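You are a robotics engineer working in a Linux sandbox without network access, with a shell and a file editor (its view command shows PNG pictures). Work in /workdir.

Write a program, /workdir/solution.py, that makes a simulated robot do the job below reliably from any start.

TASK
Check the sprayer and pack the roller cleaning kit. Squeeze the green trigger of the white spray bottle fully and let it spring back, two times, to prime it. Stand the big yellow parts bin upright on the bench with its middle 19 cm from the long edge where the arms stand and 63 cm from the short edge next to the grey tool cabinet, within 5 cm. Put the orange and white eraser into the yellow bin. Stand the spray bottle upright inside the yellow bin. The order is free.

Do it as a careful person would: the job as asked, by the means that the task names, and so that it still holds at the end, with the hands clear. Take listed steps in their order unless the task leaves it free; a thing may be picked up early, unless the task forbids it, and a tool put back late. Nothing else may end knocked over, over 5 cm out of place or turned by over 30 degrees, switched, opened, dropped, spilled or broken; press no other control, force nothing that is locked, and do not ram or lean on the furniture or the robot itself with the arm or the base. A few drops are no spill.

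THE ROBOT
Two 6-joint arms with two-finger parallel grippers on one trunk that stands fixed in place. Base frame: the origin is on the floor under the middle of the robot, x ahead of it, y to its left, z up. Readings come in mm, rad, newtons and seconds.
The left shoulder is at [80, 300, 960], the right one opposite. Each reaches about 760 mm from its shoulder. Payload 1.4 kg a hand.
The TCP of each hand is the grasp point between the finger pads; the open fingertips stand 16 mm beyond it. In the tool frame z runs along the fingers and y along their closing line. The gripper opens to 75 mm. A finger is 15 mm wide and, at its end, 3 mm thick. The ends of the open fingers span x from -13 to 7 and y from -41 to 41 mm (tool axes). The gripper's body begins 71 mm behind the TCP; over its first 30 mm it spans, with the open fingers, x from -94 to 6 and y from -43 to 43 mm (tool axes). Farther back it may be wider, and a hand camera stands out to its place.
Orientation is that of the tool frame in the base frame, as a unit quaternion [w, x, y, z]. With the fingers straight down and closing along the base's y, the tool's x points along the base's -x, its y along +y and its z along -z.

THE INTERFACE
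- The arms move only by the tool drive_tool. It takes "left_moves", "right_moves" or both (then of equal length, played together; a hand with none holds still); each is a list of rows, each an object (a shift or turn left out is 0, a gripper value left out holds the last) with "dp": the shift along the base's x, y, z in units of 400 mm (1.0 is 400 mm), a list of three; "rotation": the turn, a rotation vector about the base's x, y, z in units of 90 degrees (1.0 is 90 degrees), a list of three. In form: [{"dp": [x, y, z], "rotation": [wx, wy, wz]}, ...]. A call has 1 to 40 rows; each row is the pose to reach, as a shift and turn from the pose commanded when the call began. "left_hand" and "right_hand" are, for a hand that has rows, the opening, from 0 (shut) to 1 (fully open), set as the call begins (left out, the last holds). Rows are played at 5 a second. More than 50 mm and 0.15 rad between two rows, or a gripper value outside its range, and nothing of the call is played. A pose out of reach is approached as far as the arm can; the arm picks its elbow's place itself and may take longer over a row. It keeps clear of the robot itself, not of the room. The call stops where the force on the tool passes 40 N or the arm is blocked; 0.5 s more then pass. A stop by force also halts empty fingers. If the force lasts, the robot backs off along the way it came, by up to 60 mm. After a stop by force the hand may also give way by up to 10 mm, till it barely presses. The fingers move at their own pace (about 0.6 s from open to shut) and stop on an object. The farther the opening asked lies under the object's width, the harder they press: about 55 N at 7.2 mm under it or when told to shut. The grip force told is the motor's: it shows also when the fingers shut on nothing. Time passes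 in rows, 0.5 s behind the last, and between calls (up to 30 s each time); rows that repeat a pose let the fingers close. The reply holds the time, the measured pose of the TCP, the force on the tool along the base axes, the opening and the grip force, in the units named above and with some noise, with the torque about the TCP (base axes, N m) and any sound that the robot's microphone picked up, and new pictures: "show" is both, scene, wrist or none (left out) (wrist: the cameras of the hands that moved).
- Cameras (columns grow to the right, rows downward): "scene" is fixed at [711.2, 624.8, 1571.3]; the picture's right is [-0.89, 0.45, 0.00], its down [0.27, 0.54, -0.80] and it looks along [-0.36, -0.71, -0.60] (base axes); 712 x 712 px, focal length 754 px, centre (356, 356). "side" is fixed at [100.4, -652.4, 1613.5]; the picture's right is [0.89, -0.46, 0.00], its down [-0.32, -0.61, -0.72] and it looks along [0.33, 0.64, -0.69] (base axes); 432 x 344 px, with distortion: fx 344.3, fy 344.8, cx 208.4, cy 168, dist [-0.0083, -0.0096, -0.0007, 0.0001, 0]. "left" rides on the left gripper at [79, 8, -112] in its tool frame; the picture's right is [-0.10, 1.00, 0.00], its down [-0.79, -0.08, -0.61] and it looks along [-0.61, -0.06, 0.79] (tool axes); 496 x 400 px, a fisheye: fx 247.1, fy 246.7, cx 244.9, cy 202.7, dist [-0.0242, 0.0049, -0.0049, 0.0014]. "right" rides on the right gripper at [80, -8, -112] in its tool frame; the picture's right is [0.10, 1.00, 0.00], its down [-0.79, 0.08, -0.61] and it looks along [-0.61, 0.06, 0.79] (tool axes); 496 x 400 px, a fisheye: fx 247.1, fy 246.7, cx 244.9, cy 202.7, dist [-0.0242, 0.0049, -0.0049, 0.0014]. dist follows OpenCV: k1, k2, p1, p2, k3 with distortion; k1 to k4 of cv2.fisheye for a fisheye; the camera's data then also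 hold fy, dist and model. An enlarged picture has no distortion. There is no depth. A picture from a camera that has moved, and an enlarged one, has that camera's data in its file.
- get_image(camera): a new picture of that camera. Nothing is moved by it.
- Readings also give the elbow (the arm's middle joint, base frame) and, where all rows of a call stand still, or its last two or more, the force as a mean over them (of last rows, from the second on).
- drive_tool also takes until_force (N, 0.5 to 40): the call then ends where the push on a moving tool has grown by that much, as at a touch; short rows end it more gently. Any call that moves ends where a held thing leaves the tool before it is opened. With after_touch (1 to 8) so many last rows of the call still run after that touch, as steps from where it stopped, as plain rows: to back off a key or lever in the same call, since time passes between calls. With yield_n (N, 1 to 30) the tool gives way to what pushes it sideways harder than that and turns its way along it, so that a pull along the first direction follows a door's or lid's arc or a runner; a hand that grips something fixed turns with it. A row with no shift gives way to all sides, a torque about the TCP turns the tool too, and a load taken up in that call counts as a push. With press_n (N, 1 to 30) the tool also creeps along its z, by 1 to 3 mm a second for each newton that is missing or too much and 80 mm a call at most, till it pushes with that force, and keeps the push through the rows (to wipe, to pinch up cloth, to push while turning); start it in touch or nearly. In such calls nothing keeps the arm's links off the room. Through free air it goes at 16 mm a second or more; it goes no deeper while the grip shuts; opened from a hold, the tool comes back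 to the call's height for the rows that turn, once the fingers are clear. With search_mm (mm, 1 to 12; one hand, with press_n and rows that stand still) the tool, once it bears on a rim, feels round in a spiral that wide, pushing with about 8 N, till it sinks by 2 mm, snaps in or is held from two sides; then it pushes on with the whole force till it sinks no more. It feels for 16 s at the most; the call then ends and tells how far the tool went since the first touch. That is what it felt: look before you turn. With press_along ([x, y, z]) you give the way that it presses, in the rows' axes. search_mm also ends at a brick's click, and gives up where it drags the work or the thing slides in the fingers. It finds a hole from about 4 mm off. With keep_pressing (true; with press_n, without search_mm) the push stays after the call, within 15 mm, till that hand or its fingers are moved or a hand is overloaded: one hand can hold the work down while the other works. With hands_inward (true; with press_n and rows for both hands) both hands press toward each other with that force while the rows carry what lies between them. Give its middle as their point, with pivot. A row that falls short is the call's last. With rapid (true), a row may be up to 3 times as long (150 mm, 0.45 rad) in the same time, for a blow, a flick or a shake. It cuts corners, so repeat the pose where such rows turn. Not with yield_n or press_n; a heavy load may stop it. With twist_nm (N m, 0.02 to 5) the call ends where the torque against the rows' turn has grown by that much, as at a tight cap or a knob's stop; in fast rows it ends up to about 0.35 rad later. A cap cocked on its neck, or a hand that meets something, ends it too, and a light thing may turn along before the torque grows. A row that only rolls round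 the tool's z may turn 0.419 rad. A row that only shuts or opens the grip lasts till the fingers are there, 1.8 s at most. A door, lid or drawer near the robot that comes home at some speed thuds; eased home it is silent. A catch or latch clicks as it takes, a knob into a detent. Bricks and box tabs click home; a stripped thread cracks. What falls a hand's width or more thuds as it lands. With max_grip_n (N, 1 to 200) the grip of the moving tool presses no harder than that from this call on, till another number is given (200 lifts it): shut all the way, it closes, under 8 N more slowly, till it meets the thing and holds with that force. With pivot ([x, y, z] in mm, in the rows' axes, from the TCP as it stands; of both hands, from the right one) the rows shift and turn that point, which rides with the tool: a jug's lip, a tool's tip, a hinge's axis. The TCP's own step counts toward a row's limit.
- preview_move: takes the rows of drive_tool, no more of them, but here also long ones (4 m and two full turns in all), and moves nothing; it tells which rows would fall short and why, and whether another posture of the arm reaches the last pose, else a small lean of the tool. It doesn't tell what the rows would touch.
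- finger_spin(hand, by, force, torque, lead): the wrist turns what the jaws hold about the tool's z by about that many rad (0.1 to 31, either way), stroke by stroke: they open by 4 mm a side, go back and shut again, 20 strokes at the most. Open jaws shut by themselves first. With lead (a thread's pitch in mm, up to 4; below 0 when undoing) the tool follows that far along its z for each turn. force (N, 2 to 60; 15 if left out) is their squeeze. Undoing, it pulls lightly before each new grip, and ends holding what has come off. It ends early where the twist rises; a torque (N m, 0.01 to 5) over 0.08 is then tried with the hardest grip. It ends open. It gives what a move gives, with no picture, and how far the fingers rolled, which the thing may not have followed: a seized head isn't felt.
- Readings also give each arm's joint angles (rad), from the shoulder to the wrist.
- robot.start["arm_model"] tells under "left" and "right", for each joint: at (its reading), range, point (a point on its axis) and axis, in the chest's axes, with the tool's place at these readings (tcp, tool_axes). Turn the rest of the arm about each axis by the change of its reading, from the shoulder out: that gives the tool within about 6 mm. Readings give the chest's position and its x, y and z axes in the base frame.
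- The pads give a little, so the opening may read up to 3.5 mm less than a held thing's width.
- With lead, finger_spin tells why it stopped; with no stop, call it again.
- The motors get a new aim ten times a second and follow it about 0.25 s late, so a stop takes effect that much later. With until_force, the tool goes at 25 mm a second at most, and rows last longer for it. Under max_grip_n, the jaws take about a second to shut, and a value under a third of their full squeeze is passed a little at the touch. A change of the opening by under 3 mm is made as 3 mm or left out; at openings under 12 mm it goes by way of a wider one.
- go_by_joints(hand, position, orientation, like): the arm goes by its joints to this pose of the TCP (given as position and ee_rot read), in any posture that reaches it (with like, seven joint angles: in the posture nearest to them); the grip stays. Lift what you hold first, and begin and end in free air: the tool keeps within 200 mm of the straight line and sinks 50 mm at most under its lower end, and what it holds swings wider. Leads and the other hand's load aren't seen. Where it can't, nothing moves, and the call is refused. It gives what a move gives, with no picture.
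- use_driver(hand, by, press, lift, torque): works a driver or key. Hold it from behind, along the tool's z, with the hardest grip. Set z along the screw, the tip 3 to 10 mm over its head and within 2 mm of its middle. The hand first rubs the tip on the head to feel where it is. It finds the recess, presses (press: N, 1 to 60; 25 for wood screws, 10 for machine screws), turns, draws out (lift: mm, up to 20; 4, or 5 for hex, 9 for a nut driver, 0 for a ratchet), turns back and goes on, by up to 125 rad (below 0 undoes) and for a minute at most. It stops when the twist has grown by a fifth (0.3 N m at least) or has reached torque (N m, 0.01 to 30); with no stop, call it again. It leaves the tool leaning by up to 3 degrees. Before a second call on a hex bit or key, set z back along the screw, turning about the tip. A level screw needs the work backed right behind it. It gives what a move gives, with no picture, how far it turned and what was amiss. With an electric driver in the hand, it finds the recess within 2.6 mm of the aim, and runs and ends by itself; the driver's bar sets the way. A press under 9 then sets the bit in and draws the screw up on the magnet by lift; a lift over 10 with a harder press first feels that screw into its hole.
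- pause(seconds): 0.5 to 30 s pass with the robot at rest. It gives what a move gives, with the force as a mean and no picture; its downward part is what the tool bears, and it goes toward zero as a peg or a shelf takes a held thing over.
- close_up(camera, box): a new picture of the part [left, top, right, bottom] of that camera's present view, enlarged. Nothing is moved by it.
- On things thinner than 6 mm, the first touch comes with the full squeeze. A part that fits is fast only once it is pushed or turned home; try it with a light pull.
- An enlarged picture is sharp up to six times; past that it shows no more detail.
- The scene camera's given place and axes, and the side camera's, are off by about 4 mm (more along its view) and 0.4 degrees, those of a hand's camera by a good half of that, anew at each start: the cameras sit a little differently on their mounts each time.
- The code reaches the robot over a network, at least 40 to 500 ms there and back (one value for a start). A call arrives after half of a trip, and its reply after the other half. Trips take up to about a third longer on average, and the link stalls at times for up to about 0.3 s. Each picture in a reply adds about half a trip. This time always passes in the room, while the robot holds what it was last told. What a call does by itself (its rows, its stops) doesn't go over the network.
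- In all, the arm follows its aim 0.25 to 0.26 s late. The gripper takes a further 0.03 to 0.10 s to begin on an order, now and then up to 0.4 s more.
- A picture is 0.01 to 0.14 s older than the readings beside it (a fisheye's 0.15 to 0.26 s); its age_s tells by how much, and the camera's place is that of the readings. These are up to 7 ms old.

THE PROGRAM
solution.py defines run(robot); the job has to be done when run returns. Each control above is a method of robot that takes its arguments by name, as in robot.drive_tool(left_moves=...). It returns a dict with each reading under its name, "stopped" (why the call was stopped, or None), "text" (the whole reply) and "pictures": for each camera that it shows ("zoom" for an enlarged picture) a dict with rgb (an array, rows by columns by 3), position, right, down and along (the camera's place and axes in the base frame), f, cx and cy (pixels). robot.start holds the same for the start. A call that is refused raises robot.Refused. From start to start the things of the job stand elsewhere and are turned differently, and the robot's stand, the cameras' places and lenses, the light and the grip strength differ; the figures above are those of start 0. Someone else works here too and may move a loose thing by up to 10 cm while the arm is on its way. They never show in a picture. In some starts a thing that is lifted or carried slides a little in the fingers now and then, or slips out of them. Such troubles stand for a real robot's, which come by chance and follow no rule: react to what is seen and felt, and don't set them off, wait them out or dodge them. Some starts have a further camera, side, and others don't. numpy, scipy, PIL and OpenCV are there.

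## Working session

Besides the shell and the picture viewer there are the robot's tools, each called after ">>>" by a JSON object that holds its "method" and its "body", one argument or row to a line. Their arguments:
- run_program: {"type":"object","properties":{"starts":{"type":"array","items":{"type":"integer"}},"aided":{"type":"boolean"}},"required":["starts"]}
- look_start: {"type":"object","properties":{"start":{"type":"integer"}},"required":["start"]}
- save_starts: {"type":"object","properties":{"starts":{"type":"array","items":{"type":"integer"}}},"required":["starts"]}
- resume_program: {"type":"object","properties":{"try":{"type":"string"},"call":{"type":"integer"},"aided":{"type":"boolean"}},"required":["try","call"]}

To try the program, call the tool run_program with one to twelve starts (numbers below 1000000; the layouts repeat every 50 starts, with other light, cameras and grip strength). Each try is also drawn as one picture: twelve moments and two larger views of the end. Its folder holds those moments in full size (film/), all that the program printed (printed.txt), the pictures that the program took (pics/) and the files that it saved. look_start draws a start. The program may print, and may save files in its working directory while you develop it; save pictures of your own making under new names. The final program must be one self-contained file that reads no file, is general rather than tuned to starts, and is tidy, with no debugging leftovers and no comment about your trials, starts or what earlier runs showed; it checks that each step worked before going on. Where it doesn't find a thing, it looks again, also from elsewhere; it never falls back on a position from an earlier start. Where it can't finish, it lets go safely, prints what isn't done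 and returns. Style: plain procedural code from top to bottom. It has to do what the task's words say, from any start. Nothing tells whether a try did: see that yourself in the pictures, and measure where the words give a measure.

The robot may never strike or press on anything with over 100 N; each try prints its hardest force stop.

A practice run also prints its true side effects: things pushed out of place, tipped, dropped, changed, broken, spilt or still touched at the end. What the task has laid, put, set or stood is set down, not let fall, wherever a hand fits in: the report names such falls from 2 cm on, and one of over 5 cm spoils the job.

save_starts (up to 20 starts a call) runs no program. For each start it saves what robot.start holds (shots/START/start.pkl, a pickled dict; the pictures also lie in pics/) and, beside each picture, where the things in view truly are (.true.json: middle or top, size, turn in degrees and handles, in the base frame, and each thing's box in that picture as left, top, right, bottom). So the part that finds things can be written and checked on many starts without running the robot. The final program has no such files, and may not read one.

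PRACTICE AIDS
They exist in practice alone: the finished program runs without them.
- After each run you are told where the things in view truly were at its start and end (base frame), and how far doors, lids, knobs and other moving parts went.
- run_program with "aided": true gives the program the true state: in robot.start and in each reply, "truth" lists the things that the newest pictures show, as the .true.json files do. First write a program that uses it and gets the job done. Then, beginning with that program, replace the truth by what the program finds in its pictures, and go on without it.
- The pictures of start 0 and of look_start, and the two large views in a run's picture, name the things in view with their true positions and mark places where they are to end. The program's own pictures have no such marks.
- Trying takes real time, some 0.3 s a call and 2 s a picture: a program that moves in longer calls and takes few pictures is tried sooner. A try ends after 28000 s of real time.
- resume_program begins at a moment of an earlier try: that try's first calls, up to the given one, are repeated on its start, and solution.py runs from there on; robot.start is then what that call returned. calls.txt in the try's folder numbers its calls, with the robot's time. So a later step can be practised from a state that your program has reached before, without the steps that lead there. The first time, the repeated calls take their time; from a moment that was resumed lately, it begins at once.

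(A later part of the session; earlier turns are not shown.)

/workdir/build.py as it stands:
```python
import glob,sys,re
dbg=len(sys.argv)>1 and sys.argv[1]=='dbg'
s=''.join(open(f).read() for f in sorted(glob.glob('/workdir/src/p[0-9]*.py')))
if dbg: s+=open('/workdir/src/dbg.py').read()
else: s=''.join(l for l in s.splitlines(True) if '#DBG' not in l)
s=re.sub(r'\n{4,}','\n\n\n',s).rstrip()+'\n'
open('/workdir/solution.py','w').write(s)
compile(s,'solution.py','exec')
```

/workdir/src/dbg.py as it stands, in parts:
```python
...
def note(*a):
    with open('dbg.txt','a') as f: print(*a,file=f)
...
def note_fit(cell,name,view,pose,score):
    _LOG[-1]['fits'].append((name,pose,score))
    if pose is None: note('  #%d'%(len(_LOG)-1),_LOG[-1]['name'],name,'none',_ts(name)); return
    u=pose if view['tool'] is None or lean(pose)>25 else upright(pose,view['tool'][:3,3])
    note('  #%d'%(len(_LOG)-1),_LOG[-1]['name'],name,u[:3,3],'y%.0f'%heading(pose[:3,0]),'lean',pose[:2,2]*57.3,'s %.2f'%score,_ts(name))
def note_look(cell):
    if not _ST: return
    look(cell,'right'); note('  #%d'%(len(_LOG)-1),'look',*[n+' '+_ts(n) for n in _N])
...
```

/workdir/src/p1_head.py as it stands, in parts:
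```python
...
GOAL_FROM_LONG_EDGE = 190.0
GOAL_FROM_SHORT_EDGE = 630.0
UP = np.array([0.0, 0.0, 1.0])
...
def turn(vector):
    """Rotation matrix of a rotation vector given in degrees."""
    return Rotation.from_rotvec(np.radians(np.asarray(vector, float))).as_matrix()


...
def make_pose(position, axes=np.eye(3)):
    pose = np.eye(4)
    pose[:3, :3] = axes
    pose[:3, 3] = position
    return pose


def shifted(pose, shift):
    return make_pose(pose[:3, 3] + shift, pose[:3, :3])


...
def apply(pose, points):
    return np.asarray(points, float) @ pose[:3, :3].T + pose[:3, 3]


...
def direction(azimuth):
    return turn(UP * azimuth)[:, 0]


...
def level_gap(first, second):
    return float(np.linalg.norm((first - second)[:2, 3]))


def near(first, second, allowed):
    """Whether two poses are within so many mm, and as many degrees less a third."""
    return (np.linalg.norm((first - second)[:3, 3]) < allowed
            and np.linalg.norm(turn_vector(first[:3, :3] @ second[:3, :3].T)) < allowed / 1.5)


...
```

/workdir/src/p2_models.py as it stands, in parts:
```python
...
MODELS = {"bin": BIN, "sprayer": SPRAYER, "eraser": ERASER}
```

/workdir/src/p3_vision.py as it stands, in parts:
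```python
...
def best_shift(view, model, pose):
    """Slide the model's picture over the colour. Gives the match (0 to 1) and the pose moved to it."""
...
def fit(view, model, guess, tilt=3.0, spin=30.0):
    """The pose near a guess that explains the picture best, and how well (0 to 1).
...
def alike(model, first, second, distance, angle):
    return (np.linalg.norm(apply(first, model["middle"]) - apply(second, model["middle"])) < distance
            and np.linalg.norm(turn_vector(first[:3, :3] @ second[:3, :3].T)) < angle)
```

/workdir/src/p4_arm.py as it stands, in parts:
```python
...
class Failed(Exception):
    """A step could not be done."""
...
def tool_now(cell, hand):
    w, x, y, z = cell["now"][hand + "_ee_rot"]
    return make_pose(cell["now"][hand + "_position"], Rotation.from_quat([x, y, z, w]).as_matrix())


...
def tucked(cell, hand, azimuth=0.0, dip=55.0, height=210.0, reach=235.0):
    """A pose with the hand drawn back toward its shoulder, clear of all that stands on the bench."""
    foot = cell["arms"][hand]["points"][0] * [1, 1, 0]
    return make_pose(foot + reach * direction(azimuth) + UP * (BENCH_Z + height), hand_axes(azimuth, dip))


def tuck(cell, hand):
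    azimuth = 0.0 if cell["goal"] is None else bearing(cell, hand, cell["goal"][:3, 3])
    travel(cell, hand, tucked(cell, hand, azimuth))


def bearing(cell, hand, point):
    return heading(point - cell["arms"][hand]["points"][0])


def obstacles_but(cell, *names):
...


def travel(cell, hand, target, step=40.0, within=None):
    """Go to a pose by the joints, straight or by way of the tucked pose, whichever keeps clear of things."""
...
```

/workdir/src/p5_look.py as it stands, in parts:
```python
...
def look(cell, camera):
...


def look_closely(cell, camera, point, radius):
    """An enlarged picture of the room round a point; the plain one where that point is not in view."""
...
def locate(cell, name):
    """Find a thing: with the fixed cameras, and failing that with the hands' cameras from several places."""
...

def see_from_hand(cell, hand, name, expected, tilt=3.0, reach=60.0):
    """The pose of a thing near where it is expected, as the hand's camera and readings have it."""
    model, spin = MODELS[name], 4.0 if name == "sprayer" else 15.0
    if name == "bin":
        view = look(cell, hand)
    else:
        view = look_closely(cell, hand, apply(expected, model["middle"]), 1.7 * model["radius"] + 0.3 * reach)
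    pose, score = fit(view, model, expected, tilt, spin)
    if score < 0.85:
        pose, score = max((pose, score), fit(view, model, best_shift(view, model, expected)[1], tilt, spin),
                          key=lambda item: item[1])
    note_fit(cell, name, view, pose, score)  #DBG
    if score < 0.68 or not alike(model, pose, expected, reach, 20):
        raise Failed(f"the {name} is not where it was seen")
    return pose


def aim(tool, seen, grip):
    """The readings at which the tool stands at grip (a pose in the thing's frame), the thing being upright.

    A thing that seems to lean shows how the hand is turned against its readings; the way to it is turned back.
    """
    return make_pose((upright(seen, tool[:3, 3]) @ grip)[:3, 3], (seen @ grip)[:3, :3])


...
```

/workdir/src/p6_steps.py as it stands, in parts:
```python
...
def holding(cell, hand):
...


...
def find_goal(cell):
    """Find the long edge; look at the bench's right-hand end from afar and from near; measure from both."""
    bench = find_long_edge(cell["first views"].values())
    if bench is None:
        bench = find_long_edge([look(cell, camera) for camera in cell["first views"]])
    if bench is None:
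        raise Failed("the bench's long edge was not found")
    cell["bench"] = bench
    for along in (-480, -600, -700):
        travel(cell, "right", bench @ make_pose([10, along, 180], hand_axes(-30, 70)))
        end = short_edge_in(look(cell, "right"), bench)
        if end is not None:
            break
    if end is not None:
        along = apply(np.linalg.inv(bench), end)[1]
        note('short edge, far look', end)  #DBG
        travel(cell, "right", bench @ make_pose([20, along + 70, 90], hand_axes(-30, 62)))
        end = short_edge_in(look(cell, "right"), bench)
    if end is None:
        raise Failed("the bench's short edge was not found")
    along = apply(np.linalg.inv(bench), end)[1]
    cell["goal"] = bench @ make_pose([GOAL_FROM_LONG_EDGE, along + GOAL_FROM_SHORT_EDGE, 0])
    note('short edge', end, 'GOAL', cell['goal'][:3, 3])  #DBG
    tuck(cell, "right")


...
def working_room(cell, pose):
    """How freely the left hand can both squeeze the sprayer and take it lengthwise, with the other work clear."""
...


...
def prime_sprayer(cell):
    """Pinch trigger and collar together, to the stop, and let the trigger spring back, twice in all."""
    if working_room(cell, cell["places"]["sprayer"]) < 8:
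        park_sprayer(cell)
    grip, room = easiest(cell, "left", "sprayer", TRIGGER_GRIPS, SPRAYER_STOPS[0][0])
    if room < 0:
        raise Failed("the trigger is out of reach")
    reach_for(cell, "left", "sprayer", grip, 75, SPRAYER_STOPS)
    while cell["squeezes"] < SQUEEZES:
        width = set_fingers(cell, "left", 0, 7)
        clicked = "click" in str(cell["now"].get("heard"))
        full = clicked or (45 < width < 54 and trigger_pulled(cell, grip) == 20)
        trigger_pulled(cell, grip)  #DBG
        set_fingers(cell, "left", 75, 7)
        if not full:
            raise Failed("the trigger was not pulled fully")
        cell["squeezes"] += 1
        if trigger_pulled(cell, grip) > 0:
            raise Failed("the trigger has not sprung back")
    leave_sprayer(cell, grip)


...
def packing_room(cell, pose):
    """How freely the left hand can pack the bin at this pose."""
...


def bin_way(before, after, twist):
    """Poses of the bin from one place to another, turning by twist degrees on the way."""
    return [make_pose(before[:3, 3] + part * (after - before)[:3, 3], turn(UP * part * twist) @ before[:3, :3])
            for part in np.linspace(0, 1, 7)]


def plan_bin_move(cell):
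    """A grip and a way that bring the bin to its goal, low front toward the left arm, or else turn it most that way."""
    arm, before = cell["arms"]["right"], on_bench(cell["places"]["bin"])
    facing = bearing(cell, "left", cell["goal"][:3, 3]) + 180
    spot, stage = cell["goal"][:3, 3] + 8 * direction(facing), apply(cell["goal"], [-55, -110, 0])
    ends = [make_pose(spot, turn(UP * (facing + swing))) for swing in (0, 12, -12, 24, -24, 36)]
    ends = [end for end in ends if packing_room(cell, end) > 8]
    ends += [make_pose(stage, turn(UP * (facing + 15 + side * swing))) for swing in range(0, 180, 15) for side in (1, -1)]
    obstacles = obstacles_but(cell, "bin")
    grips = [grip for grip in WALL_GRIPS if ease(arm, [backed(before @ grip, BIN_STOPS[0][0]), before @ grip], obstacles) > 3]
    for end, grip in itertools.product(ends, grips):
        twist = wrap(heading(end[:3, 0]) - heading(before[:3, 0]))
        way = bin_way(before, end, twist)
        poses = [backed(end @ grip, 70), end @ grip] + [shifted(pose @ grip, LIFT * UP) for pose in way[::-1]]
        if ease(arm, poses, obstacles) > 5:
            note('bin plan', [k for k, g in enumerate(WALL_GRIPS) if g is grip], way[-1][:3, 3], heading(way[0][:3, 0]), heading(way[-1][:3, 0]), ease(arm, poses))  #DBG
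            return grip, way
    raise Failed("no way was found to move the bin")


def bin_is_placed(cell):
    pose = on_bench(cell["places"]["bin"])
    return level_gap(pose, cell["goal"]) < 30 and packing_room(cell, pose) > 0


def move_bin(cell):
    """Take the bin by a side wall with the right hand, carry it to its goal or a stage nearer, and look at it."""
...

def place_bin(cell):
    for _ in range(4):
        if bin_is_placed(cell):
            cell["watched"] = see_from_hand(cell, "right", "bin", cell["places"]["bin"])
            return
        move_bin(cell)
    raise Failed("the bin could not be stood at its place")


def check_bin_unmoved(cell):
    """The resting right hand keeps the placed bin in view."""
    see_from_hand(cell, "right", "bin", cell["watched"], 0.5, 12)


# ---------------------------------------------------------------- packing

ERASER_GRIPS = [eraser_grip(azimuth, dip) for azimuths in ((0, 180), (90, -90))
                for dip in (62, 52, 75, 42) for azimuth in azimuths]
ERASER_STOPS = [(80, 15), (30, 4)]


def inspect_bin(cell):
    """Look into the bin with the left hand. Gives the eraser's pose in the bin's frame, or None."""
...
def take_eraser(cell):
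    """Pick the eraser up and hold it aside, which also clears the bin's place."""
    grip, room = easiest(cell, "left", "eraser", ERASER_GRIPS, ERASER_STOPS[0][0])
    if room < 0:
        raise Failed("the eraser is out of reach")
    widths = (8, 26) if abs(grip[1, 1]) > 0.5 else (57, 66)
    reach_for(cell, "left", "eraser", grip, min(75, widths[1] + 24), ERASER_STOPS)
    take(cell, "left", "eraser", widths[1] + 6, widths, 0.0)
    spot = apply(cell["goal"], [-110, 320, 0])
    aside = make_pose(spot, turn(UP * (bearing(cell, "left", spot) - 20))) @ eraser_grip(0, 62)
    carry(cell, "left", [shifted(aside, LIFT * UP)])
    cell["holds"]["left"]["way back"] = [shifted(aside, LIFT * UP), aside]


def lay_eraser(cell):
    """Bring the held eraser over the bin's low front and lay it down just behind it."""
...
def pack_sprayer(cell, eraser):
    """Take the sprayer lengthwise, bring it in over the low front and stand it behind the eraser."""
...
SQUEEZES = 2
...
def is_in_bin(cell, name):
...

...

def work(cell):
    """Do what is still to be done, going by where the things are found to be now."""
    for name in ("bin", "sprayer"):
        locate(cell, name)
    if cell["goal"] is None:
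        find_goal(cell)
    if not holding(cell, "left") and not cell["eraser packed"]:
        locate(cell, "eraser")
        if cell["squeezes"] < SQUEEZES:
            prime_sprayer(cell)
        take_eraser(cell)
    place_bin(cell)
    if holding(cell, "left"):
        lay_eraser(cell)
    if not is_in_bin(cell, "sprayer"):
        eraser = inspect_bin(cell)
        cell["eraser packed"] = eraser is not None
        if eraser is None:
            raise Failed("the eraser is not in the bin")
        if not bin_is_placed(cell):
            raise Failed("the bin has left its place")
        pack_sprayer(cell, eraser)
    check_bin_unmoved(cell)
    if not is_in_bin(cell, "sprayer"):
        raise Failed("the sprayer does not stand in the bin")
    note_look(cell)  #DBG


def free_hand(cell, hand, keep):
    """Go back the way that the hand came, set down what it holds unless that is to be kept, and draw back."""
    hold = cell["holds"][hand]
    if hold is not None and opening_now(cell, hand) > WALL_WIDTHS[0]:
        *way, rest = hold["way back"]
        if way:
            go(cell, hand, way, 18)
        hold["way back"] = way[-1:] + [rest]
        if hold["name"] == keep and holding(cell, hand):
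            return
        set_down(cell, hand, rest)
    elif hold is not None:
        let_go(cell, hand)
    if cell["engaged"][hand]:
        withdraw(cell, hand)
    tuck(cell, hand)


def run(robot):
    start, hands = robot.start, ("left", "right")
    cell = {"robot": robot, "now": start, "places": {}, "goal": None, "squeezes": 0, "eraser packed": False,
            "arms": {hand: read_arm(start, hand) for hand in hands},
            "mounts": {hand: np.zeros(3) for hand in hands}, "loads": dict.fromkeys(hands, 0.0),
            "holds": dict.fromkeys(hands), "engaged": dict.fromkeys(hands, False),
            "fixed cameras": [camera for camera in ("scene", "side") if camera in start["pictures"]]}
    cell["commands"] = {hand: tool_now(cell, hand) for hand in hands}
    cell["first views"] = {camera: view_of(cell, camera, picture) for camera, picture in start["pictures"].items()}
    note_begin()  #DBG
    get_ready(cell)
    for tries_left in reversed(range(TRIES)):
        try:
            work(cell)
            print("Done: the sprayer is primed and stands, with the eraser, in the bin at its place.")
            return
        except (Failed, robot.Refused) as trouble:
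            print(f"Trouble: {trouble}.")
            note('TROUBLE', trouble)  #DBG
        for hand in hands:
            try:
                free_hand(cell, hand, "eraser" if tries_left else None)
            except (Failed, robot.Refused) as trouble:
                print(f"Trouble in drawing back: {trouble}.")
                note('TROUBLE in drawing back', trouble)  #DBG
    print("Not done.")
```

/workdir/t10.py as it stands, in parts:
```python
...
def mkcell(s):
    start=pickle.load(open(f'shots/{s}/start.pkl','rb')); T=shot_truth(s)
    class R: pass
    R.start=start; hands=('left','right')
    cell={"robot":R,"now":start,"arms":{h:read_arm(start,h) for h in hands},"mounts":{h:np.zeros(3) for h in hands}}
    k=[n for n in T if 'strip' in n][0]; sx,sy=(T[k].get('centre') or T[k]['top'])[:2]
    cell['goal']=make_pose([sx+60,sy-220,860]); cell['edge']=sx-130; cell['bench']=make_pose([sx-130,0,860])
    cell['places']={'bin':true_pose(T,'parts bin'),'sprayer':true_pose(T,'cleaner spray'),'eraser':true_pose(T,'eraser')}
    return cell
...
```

View /workdir/v/f.png

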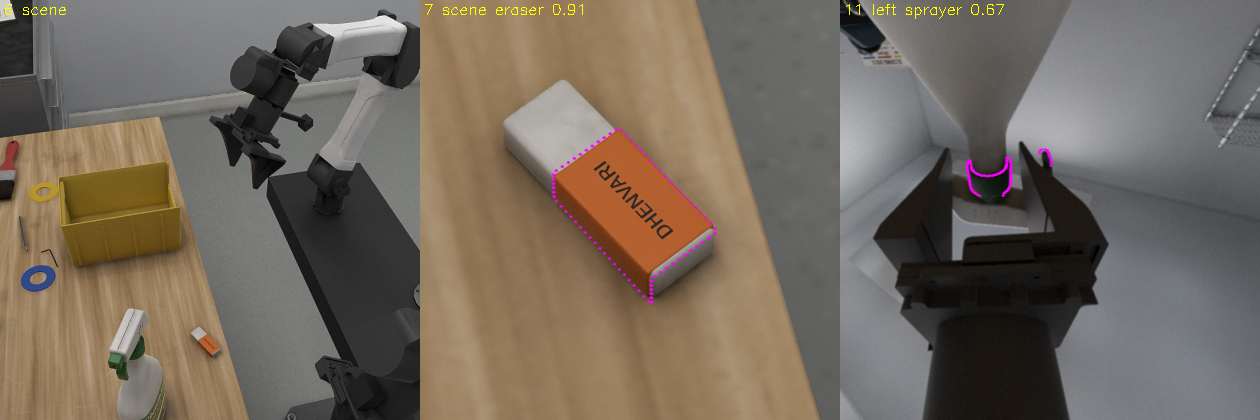

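```bash
cd /workdir && python3 - <<'E'
s=open('src/p5_look.py').read()
a=s.index('def see_from_hand('); b=s.index('def aim(')
s=s[:a]+'''def glimpse(cell, hand, name, expected, tilt, reach):
    """The pose of a thing near where it is expected, as the hand's camera and readings have it; else None."""
    model = MODELS[name]
    spin, least = (4.0, 0.55) if name == "sprayer" else (15.0, 0.68)
    if name == "bin":
        view = look(cell, hand)
    else:
        view = look_closely(cell, hand, apply(expected, model["middle"]), 1.7 * model["radius"] + 0.3 * reach)
    pose, score = fit(view, model, expected, tilt, spin)
    if score < 0.85:
        pose, score = max((pose, score), fit(view, model, best_shift(view, model, expected)[1], tilt, spin),
                          key=lambda item: item[1])
    note_fit(cell, name, view, pose, score)  #DBG
    return pose if score > least and alike(model, pose, expected, reach, 20) else None


def see_from_hand(cell, hand, name, expected, tilt=3.0, reach=60.0):
    pose = glimpse(cell, hand, name, expected, tilt, reach)
    if pose is None:
        raise Failed(f"the {name} is not where it was seen")
    return pose


'''+s[b:]
open('src/p5_look.py','w').write(s)

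s=open('src/p6_steps.py').read()
s=s.replace('''    cell["goal"] = bench @ make_pose([GOAL_FROM_LONG_EDGE, along + GOAL_FROM_SHORT_EDGE, 0])
''','''    cell["goal"] = packing_place(cell, apply(bench, [GOAL_FROM_LONG_EDGE, along + GOAL_FROM_SHORT_EDGE, 0]))
''')
s=s.replace('''def bin_way(before''','''def packing_place(cell, middle):
    """The bin's pose at its place: low front toward the left arm, and as little nearer to that as packing needs."""
    facing = bearing(cell, "left", middle) + 180
    for nearer in range(6, 27, 4):
        pose = make_pose(middle + nearer * direction(facing), turn(UP * facing))
        if packing_room(cell, pose) > 15:
            break
    note('nearer', nearer, middle)  #DBG
    return pose


def bin_way(before''')
a=s.index('''    facing = bearing(cell, "left", cell["goal"][:3, 3]) + 180
    spot, stage'''); b=s.index('''    obstacles = obstacles_but(cell, "bin")
    grips = [grip for''')
s=s[:a]+'''    goal = cell["goal"]
    stage = shifted(goal, cell["bench"][:3, :3] @ [-50, -115, 0])
    ends = [goal @ make_pose([0, 0, 0], turn(UP * swing)) for swing in (0, 12, -12, 24, -24, 36)]
    ends = [end for end in ends if packing_room(cell, end) > min(8, packing_room(cell, goal) - 1)]
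    ends += [stage @ make_pose([0, 0, 0], turn(UP * (15 + side * swing)))
             for swing in range(0, 180, 15) for side in (1, -1)]
'''+s[b:]
s=s.replace('''level_gap(pose, cell["goal"]) < 30 and''','''level_gap(pose, cell["goal"]) < 20 and''')
s=s.replace('''apply(cell["goal"], [-110, 320, 0])''','''cell["goal"][:3, 3] + cell["bench"][:3, :3] @ [-105, 315, 0]''')
a=s.index('def place_bin('); b=s.index('# ---------------------------------------------------------------- packing')
s=s[:a]+'''def place_bin(cell):
    """Move the bin until it is seen at its place. From then on the resting right hand keeps it in view."""
    for _ in range(4):
        if bin_is_placed(cell):
            cell["watched"] = see_from_hand(cell, "right", "bin", cell["places"]["bin"])
            return
        move_bin(cell)
    raise Failed("the bin could not be stood at its place")


def bin_has_stayed(cell):
    return cell["watched"] is not None and glimpse(cell, "right", "bin", cell["watched"], 0.5, 12) is not None


def check_bin(cell):
    if not bin_has_stayed(cell):
        raise Failed("the bin has been moved")


'''+s[b:]
s=s.replace("check_bin_unmoved","check_bin")
a=s.index('def work('); b=s.index('def free_hand')
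s=s[:a]+'''def work(cell):
    """Do what is still to be done, going by where the things are found to be now."""
    if not bin_has_stayed(cell):
        cell["watched"] = None
        locate(cell, "bin")
    locate(cell, "sprayer")
    if cell["goal"] is None:
        find_goal(cell)
    if not holding(cell, "left") and not cell["eraser packed"]:
        locate(cell, "eraser")
        if cell["squeezes"] < SQUEEZES:
            prime_sprayer(cell)
        take_eraser(cell)
    if cell["watched"] is None:
        place_bin(cell)
    if holding(cell, "left"):
        lay_eraser(cell)
        cell["eraser packed"] = True
    if not is_in_bin(cell, "sprayer"):
        eraser = inspect_bin(cell)
        cell["eraser packed"] = eraser is not None
        if eraser is None:
            raise Failed("the eraser is not in the bin")
        check_bin(cell)
        pack_sprayer(cell, eraser)
    check_bin(cell)
    if not is_in_bin(cell, "sprayer"):
        raise Failed("the sprayer does not stand in the bin")
    note_look(cell)  #DBG


'''+s[b:]
s=s.replace('''"goal": None, "squeezes": 0,''','''"goal": None, "watched": None, "squeezes": 0,''')
s=s.replace('''if working_room(cell, cell["places"]["sprayer"]) < 8:''','''if working_room(cell, cell["places"]["sprayer"]) < 3:''')
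open('src/p6_steps.py','w').write(s)
s=open('src/p4_arm.py').read()
s=s.replace('''    travel(cell, hand, tucked(cell, hand, azimuth))''','''    if not near(tool_now(cell, hand), tucked(cell, hand, azimuth), 12):
        travel(cell, hand, tucked(cell, hand, azimuth))''')
open('src/p4_arm.py','w').write(s)
s=open('t10.py').read()
s=s.replace("cell['goal']=make_pose([sx+60,sy-220,860]);","cell['goal']=packing_place(cell,np.array([sx+60,sy-220,860.]));")
open('t10.py','w').write(s)
E
python3 build.py dbg; python3 t10.py | cut -c1-130 | head -8; grep -h "park at" runs/009*/dbg.txt | cut -c1-150
```

```text
 0 edge  2.8 -0.4 spr 33 work -18 eraser 42 #1 | 7 g18 -88>-159 | 9 g3 -159>153 pack 45 lay [29, 40, 46] 0.6s
 1 edge  7.6 -0.6 spr 47 work -9 eraser 46 #1 | 6 g7 -180>144 pack 32 lay [7, 30, 46] 0.2s
 2 edge  7.9  0.5 spr 42 work -8 eraser 42 #0 | 20 g17 92>141 pack 15 lay [-1, 1, 22] 0.2s
 3 edge  3.5 -0.2 spr 46 work -1 eraser 48 #1 | 5 g7 -179>144 pack 32 lay [7, 30, 46] 0.2s
 4 edge -1.1  0.3 spr 25 work -1 eraser 44 #0 | 8 g2 1>81 | 20 g15 81>141 pack 32 lay [31, 42, 46] 0.8s
 5 edge  1.3 -0.4 spr 32 work -1 eraser 41 #1 | 9 g17 91>144 pack 32 lay [7, 30, 46] 0.2s
 6 edge -2.7 -0.1 spr 18 work -8 eraser 39 #0 | 13 g2 -1>69 | 9 g17 69>144 pack 32 lay [7, 30, 46] 0.8s
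 7 edge  3.3 -0.6 spr 30 work -19 eraser 46 #0 | 6 g7 -180>144 pack 32 lay [7, 30, 46] 0.2s
park at [531.1 488.7 860. ] 156.82858983220083 [-1, 1, 4, 6, 6, 9, 5, 7, 8, 10, 7, 9]
park at [579.5 421.6 860. ] -121.82850840049512 [7, 8, 8, 9, 7, 9, 8, 10, 8, 9, 8, 9]
park at [521.6 490.9 860. ] -112.548958188911 [2, 3, 4, 5, 7, 8, 8, 8, 9, 9, 8, 9]
park at [577.2 418.8 860. ] 57.91587331922739 [6, 6, 8, 8, 8, 7, 9, 8, 8, 8, 8, 7]
park at [577.2 418.8 860. ] 57.91587331922739 [9, 6, 11, 8, 11, 7, 12, 8, 11, 8, 11, 8]
```

>>> {"method": "run_program", "body": {
  "starts": [2,9,1,3,5,6],
  "aided": true
}}

```text
start 2: the program ran to its end; ended at 234 s after 148 calls; force stops 0; side effects: none; picture: runs/010_start2/film.png
truly, at the start (base frame, mm): cleaner spray trigger middle [573.0, 231.0, 1085.0], turned to -0.0 degrees (shut 0.0, open 20.0); parts bin middle [475.0, -340.0, 922.0], turned -178.0 degrees; workbench front strip top [510.0, 100.0, 860.0], turned -90.0 degrees; eraser middle [460.0, 48.0, 866.0], turned -55.0 degrees; cleaner spray middle [610.0, 236.0, 995.0], turned 8.0 degrees; light test card middle [685.0, 430.0, 860.0], its own corners [[658.0, 473.0, 860.0], [664.0, 383.0, 860.0], [712.0, 387.0, 860.0], [706.0, 477.0, 860.0]], 100% lying open; medium test card middle [685.0, 540.0, 860.0], its own corners [[666.0, 587.0, 860.0], [656.0, 498.0, 860.0], [704.0, 493.0, 860.0], [714.0, 582.0, 860.0]], 100% lying open; small hex key middle [691.0, -281.0, 861.0], turned -75.0 degrees; blue disc right wing middle [695.0, -251.0, 861.0], turned to -0.0 degrees (shut 0.0, open 50.0); blue scoring disc middle [701.0, -218.0, 861.0], turned -50.0 degrees; blue disc right tip middle [719.0, -260.0, 861.0], turned to -0.0 degrees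 (shut 0.0, open 50.0); blue disc left wing middle [735.0, -219.0, 861.0], turned to -0.0 degrees (shut 0.0, open 50.0); blue disc left tip middle [739.0, -244.0, 861.0], turned to -0.0 degrees (shut 0.0, open 50.0); bone folder middle [774.0, 525.0, 863.0], turned -78.0 degrees; yellow disc left tip middle [680.0, -484.0, 861.0], turned to -0.0 degrees (shut 0.0, open 50.0)
truly, at the end (base frame, mm): cleaner spray trigger middle [571.0, -130.0, 1089.0], turned to -0.0 degrees (shut 0.0, open 20.0); parts bin middle [559.0, -119.0, 922.0], turned -132.0 degrees; workbench front strip top [510.0, 100.0, 860.0], turned -90.0 degrees; eraser middle [511.0, -76.0, 870.0], turned -42.0 degrees; cleaner spray middle [597.0, -155.0, 999.0], turned -43.0 degrees
truly, parts that move: cleaner spray trigger turns from 0 (shut) to 20 (open) degrees: -0 at the start, -0 to 20 on the way, -0 at the end; blue disc right wing turns from 0 (shut) to 50 (open) degrees: -0 at the start, -0 to -0 on the way, -0 at the end; blue disc right tip turns from 0 (shut) to 50 (open) degrees: -0 at the start, -0 to -0 on the way, -0 at the end; blue disc left wing turns from 0 (shut) to 50 (open) degrees: -0 at the start, -0 to -0 on the way, -0 at the end; blue disc left tip turns from 0 (shut) to 50 (open) degrees: -0 at the start, -0 to -0 on the way, -0 at the end; yellow disc left tip turns from 0 (shut) to 50 (open) degrees: -0 at the start, -0 to -0 on the way, -0 at the end; yellow disc left wing turns from 0 (shut) to 50 (open) degrees: -0 at the start, -0 to -0 on the way, -0 at the end; yellow disc right tip turns from 0 (shut) to 50 (open) degrees: -0 at the start, -0 to -0 on the way, -0 at the end
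Trouble: the eraser is not where it was seen.
Done: the sprayer is primed and stands, with the eraser, in the bin at its place.

start 9: the program ran to its end; ended at 243 s after 138 calls; force stops 0; side effects: none; picture: runs/010_start9/film.png
truly, at the start (base frame, mm): cleaner spray trigger middle [564.0, 144.0, 1085.0], turned to -0.0 degrees (shut 0.0, open 20.0); parts bin middle [530.0, -320.0, 922.0], turned -90.0 degrees; workbench front strip top [510.0, 100.0, 860.0], turned -90.0 degrees; eraser middle [418.0, -7.0, 866.0], turned -63.0 degrees; cleaner spray middle [547.0, 111.0, 995.0], turned -117.0 degrees; light test card middle [685.0, 430.0, 860.0], its own corners [[658.0, 473.0, 860.0], [664.0, 383.0, 860.0], [712.0, 387.0, 860.0], [706.0, 477.0, 860.0]], 100% lying open; medium test card middle [685.0, 540.0, 860.0], its own corners [[666.0, 587.0, 860.0], [656.0, 498.0, 860.0], [704.0, 493.0, 860.0], [714.0, 582.0, 860.0]], 100% lying open; small hex key middle [691.0, -281.0, 861.0], turned -75.0 degrees; blue disc right wing middle [695.0, -251.0, 861.0], turned to -0.0 degrees (shut 0.0, open 50.0); blue scoring disc middle [701.0, -218.0, 861.0], turned -50.0 degrees; blue disc right tip middle [719.0, -260.0, 861.0], turned to -0.0 degrees (shut 0.0, open 50.0); yellow disc left tip middle [680.0, -484.0, 861.0], turned to -0.0 degrees (shut 0.0, open 50.0); yellow disc left wing middle [676.0, -509.0, 861.0], turned to -0.0 degrees (shut 0.0, open 50.0); yellow disc right tip middle [705.0, -475.0, 861.0], turned to -0.0 degrees (shut 0.0, open 50.0); blue disc left wing middle [735.0, -219.0, 861.0], turned to -0.0 degrees (shut 0.0, open 50.0); blue disc left tip middle [739.0, -244.0, 861.0], turned to -0.0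 degrees (shut 0.0, open 50.0)
truly, at the end (base frame, mm): cleaner spray trigger middle [635.0, -175.0, 1089.0], turned to -0.0 degrees (shut 0.0, open 20.0); parts bin middle [562.0, -131.0, 922.0], turned -130.0 degrees; workbench front strip top [510.0, 100.0, 860.0], turned -90.0 degrees; eraser middle [515.0, -89.0, 870.0], turned -40.0 degrees; cleaner spray middle [603.0, -157.0, 999.0], turned 150.0 degrees
truly, parts that move: cleaner spray trigger turns from 0 (shut) to 20 (open) degrees: -0 at the start, -0 to 20 on the way, -0 at the end; blue disc right wing turns from 0 (shut) to 50 (open) degrees: -0 at the start, -0 to -0 on the way, -0 at the end; blue disc right tip turns from 0 (shut) to 50 (open) degrees: -0 at the start, -0 to -0 on the way, -0 at the end; yellow disc left tip turns from 0 (shut) to 50 (open) degrees: -0 at the start, -0 to -0 on the way, -0 at the end; yellow disc left wing turns from 0 (shut) to 50 (open) degrees: -0 at the start, -0 to -0 on the way, -0 at the end; yellow disc right tip turns from 0 (shut) to 50 (open) degrees: -0 at the start, -0 to -0 on the way, -0 at the end; blue disc left wing turns from 0 (shut) to 50 (open) degrees: -0 at the start, -0 to -0 on the way, -0 at the end; blue disc left tip turns from 0 (shut) to 50 (open) degrees: -0 at the start, -0 to -0 on the way, -0 at the end
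Done: the sprayer is primed and stands, with the eraser, in the bin at its place.

start 1: the program ran to its end; ended at 360 s after 228 calls; force stops 0; side effects: none; picture: runs/010_start1/film.png
truly, at the start (base frame, mm): cleaner spray trigger middle [674.0, 269.0, 1085.0], turned to -0.0 degrees (shut 0.0, open 20.0); parts bin middle [530.0, -270.0, 922.0], turned -90.0 degrees; workbench front strip top [510.0, 150.0, 860.0], turned -90.0 degrees; eraser middle [505.0, 219.0, 866.0], turned 156.0 degrees; cleaner spray middle [638.0, 279.0, 995.0], turned 163.0 degrees; light test card middle [685.0, 480.0, 860.0], its own corners [[658.0, 523.0, 860.0], [664.0, 433.0, 860.0], [712.0, 437.0, 860.0], [706.0, 527.0, 860.0]], 100% lying open; small hex key middle [691.0, -231.0, 861.0], turned -75.0 degrees; yellow disc left tip middle [680.0, -434.0, 861.0], turned to -0.0 degrees (shut 0.0, open 50.0); yellow disc left wing middle [676.0, -459.0, 861.0], turned to -0.0 degrees (shut 0.0, open 50.0); blue disc right wing middle [695.0, -201.0, 861.0], turned to -0.0 degrees (shut 0.0, open 50.0); medium test card middle [685.0, 590.0, 860.0], its own corners [[666.0, 637.0, 860.0], [656.0, 548.0, 860.0], [704.0, 543.0, 860.0], [714.0, 632.0, 860.0]], 100% lying open; blue scoring disc middle [701.0, -168.0, 861.0], turned -50.0 degrees; yellow disc right tip middle [705.0, -425.0, 861.0], turned to -0.0 degrees (shut 0.0, open 50.0); blue disc right tip middle [719.0, -210.0, 861.0], turned to -0.0 degrees (shut 0.0, open 50.0); yellow scoring disc middle [707.0, -470.0, 861.0], turned 110.0 degrees; tommy bar middle [745.0, -320.0, 863.0], turned 8.0 degrees
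truly, at the end (base frame, mm): cleaner spray trigger middle [633.0, -101.0, 1089.0], turned to -0.0 degrees (shut 0.0, open 20.0); parts bin middle [562.0, -54.0, 922.0], turned -121.0 degrees; workbench front strip top [510.0, 150.0, 860.0], turned -90.0 degrees; eraser middle [507.0, -27.0, 870.0], turned 151.0 degrees; cleaner spray middle [599.0, -86.0, 999.0], turned 156.0 degrees
truly, parts that move: cleaner spray trigger turns from 0 (shut) to 20 (open) degrees: -0 at the start, -0 to 20 on the way, -0 at the end; yellow disc left tip turns from 0 (shut) to 50 (open) degrees: -0 at the start, -0 to -0 on the way, -0 at the end; yellow disc left wing turns from 0 (shut) to 50 (open) degrees: -0 at the start, -0 to -0 on the way, -0 at the end; blue disc right wing turns from 0 (shut) to 50 (open) degrees: -0 at the start, -0 to -0 on the way, -0 at the end; yellow disc right tip turns from 0 (shut) to 50 (open) degrees: -0 at the start, -0 to -0 on the way, -0 at the end; blue disc right tip turns from 0 (shut) to 50 (open) degrees: -0 at the start, -0 to -0 on the way, -0 at the end; yellow disc right wing turns from 0 (shut) to 50 (open) degrees: -0 at the start, -0 to -0 on the way, -0 at the end; blue disc left tip turns from 0 (shut) to 50 (open) degrees: -0 at the start, -0 to -0 on the way, -0 at the end
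Trouble: the bin has been moved.
Trouble: the left arm was stopped in row 15 (left hand): the held thing left the tool; the commanded pose is now the measured one.
Trouble: the left arm was stopped in row 7 (left hand): the held thing left the tool; the commanded pose is now the measured one.
Done: the sprayer is primed and stands, with the eraser, in the bin at its place.

start 3: the program ran to its end; ended at 224 s after 148 calls; force stops 0; side effects: none; picture: runs/010_start3/film.png
truly, at the start (base frame, mm): cleaner spray trigger middle [621.0, 268.0, 1085.0], turned to -0.0 degrees (shut 0.0, open 20.0); parts bin middle [532.0, -249.0, 922.0], turned -89.0 degrees; workbench front strip top [510.0, 150.0, 860.0], turned -90.0 degrees; eraser middle [447.0, 109.0, 866.0], turned 149.0 degrees; cleaner spray middle [631.0, 304.0, 995.0], turned 74.0 degrees; light test card middle [685.0, 480.0, 860.0], its own corners [[658.0, 523.0, 860.0], [664.0, 433.0, 860.0], [712.0, 437.0, 860.0], [706.0, 527.0, 860.0]], 100% lying open; small hex key middle [691.0, -231.0, 861.0], turned -75.0 degrees; yellow disc left tip middle [680.0, -434.0, 861.0], turned to -0.0 degrees (shut 0.0, open 50.0); blue disc right wing middle [695.0, -201.0, 861.0], turned to -0.0 degrees (shut 0.0, open 50.0); yellow disc left wing middle [676.0, -459.0, 861.0], turned to -0.0 degrees (shut 0.0, open 50.0); medium test card middle [685.0, 590.0, 860.0], its own corners [[666.0, 637.0, 860.0], [656.0, 548.0, 860.0], [704.0, 543.0, 860.0], [714.0, 632.0, 860.0]], 100% lying open; blue scoring disc middle [701.0, -168.0, 861.0], turned -50.0 degrees; yellow disc right tip middle [705.0, -425.0, 861.0], turned to -0.0 degrees (shut 0.0, open 50.0); blue disc right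 tip middle [719.0, -210.0, 861.0], turned to -0.0 degrees (shut 0.0, open 50.0); yellow scoring disc middle [707.0, -470.0, 861.0], turned 110.0 degrees; tommy bar middle [745.0, -320.0, 863.0], turned 8.0 degrees
truly, at the end (base frame, mm): cleaner spray trigger middle [571.0, -87.0, 1089.0], turned to -0.0 degrees (shut 0.0, open 20.0); parts bin middle [571.0, -60.0, 922.0], turned -125.0 degrees; workbench front strip top [510.0, 150.0, 860.0], turned -90.0 degrees; eraser middle [516.0, -24.0, 870.0], turned 145.0 degrees; cleaner spray middle [601.0, -109.0, 999.0], turned -35.0 degrees
truly, parts that move: cleaner spray trigger turns from 0 (shut) to 20 (open) degrees: -0 at the start, -0 to 20 on the way, -0 at the end; yellow disc left tip turns from 0 (shut) to 50 (open) degrees: -0 at the start, -0 to -0 on the way, -0 at the end; blue disc right wing turns from 0 (shut) to 50 (open) degrees: -0 at the start, -0 to -0 on the way, -0 at the end; yellow disc left wing turns from 0 (shut) to 50 (open) degrees: -0 at the start, -0 to -0 on the way, -0 at the end; yellow disc right tip turns from 0 (shut) to 50 (open) degrees: -0 at the start, -0 to -0 on the way, -0 at the end; blue disc right tip turns from 0 (shut) to 50 (open) degrees: -0 at the start, -0 to -0 on the way, -0 at the end; yellow disc right wing turns from 0 (shut) to 50 (open) degrees: -0 at the start, -0 to -0 on the way, -0 at the end; blue disc left tip turns from 0 (shut) to 50 (open) degrees: -0 at the start, -0 to -0 on the way, -0 at the end
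Done: the sprayer is primed and stands, with the eraser, in the bin at its place.

start 5: the program ran to its end; ended at 281 s after 156 calls; force stops 0; side effects: none; picture: runs/010_start5/film.png
truly, at the start (base frame, mm): cleaner spray trigger middle [517.0, 382.0, 1085.0], turned to -0.0 degrees (shut 0.0, open 20.0); parts bin middle [459.0, -223.0, 922.0], turned -179.0 degrees; workbench front strip top [510.0, 150.0, 860.0], turned -90.0 degrees; eraser middle [480.0, 196.0, 866.0], turned 134.0 degrees; cleaner spray middle [536.0, 350.0, 995.0], turned -60.0 degrees; yellow disc left wing middle [676.0, -459.0, 861.0], turned to -0.0 degrees (shut 0.0, open 50.0); yellow disc left tip middle [680.0, -434.0, 861.0], turned to -0.0 degrees (shut 0.0, open 50.0); yellow disc right tip middle [705.0, -425.0, 861.0], turned to -0.0 degrees (shut 0.0, open 50.0); yellow scoring disc middle [707.0, -470.0, 861.0], turned 110.0 degrees; yellow disc right wing middle [724.0, -441.0, 861.0], turned to -0.0 degrees (shut 0.0, open 50.0); small hex key middle [691.0, -231.0, 861.0], turned -75.0 degrees; tommy bar middle [745.0, -320.0, 863.0], turned 8.0 degrees; blue disc right wing middle [695.0, -201.0, 861.0], turned to -0.0 degrees (shut 0.0, open 50.0); blue disc right tip middle [719.0, -210.0, 861.0], turned to -0.0 degrees (shut 0.0, open 50.0); blue scoring disc middle [701.0, -168.0, 861.0], turned -50.0 degrees; light test card middle [685.0, 480.0, 860.0], its own corners [[658.0, 523.0, 860.0], [664.0, 433.0, 860.0], [712.0, 437.0, 860.0], [706.0, 527.0, 860.0]], 100% lying open
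truly, at the end (base frame, mm): cleaner spray trigger middle [577.0, -35.0, 1089.0], turned to -0.0 degrees (shut 0.0, open 20.0); parts bin middle [559.0, -39.0, 922.0], turned -125.0 degrees; workbench front strip top [510.0, 150.0, 860.0], turned -90.0 degrees; eraser middle [507.0, 0.0, 870.0], turned 145.0 degrees; cleaner spray middle [607.0, -56.0, 999.0], turned -35.0 degrees
truly, parts that move: cleaner spray trigger turns from 0 (shut) to 20 (open) degrees: -0 at the start, -0 to 20 on the way, -0 at the end; yellow disc left wing turns from 0 (shut) to 50 (open) degrees: -0 at the start, -0 to -0 on the way, -0 at the end; yellow disc left tip turns from 0 (shut) to 50 (open) degrees: -0 at the start, -0 to -0 on the way, -0 at the end; yellow disc right tip turns from 0 (shut) to 50 (open) degrees: -0 at the start, -0 to -0 on the way, -0 at the end; yellow disc right wing turns from 0 (shut) to 50 (open) degrees: -0 at the start, -0 to -0 on the way, -0 at the end; blue disc right wing turns from 0 (shut) to 50 (open) degrees: -0 at the start, -0 to -0 on the way, -0 at the end; blue disc right tip turns from 0 (shut) to 50 (open) degrees: -0 at the start, -0 to -0 on the way, -0 at the end; blue disc left tip turns from 0 (shut) to 50 (open) degrees: -0 at the start, -0 to -0 on the way, -0 at the end
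Trouble: the eraser is not where it was seen.
Done: the sprayer is primed and stands, with the eraser, in the bin at its place.

start 6: the program ran to its end; ended at 256 s after 164 calls; force stops 0; side effects: none; picture: runs/010_start6/film.png
truly, at the start (base frame, mm): cleaner spray trigger middle [484.0, 316.0, 1085.0], turned to -0.0 degrees (shut 0.0, open 20.0); parts bin middle [532.0, -217.0, 922.0], turned 89.0 degrees; workbench front strip top [510.0, 150.0, 860.0], turned -90.0 degrees; eraser middle [541.0, 91.0, 866.0], turned -29.0 degrees; cleaner spray middle [473.0, 281.0, 995.0], turned -108.0 degrees; small hex key middle [691.0, -231.0, 861.0], turned -75.0 degrees; blue disc right wing middle [695.0, -201.0, 861.0], turned to -0.0 degrees (shut 0.0, open 50.0); blue scoring disc middle [701.0, -168.0, 861.0], turned -50.0 degrees; light test card middle [685.0, 480.0, 860.0], its own corners [[658.0, 523.0, 860.0], [664.0, 433.0, 860.0], [712.0, 437.0, 860.0], [706.0, 527.0, 860.0]], 100% lying open; blue disc right tip middle [719.0, -210.0, 861.0], turned to -0.0 degrees (shut 0.0, open 50.0); tommy bar middle [745.0, -320.0, 863.0], turned 8.0 degrees; blue disc left tip middle [739.0, -194.0, 861.0], turned to -0.0 degrees (shut 0.0, open 50.0); blue disc left wing middle [735.0, -169.0, 861.0], turned to -0.0 degrees (shut 0.0, open 50.0)
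truly, at the end (base frame, mm): cleaner spray trigger middle [621.0, -128.0, 1089.0], turned to -0.0 degrees (shut 0.0, open 20.0); parts bin middle [560.0, -64.0, 922.0], turned -129.0 degrees; workbench front strip top [510.0, 150.0, 860.0], turned -90.0 degrees; eraser middle [509.0, -23.0, 870.0], turned -38.0 degrees; cleaner spray middle [591.0, -107.0, 999.0], turned 145.0 degrees
truly, parts that move: cleaner spray trigger turns from 0 (shut) to 20 (open) degrees: -0 at the start, -0 to 20 on the way, -0 at the end; blue disc right wing turns from 0 (shut) to 50 (open) degrees: -0 at the start, -0 to -0 on the way, -0 at the end; blue disc right tip turns from 0 (shut) to 50 (open) degrees: -0 at the start, -0 to -0 on the way, -0 at the end; blue disc left tip turns from 0 (shut) to 50 (open) degrees: -0 at the start, -0 to -0 on the way, -0 at the end; blue disc left wing turns from 0 (shut) to 50 (open) degrees: -0 at the start, -0 to -0 on the way, -0 at the end; yellow disc left wing turns from 0 (shut) to 50 (open) degrees: -0 at the start, -0 to -0 on the way, -0 at the end; yellow disc left tip turns from 0 (shut) to 50 (open) degrees: -0 at the start, -0 to -0 on the way, -0 at the end; yellow disc right tip turns from 0 (shut) to 50 (open) degrees: -0 at the start, -0 to -0 on the way, -0 at the end
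Done: the sprayer is primed and stands, with the eraser, in the bin at its place.
```

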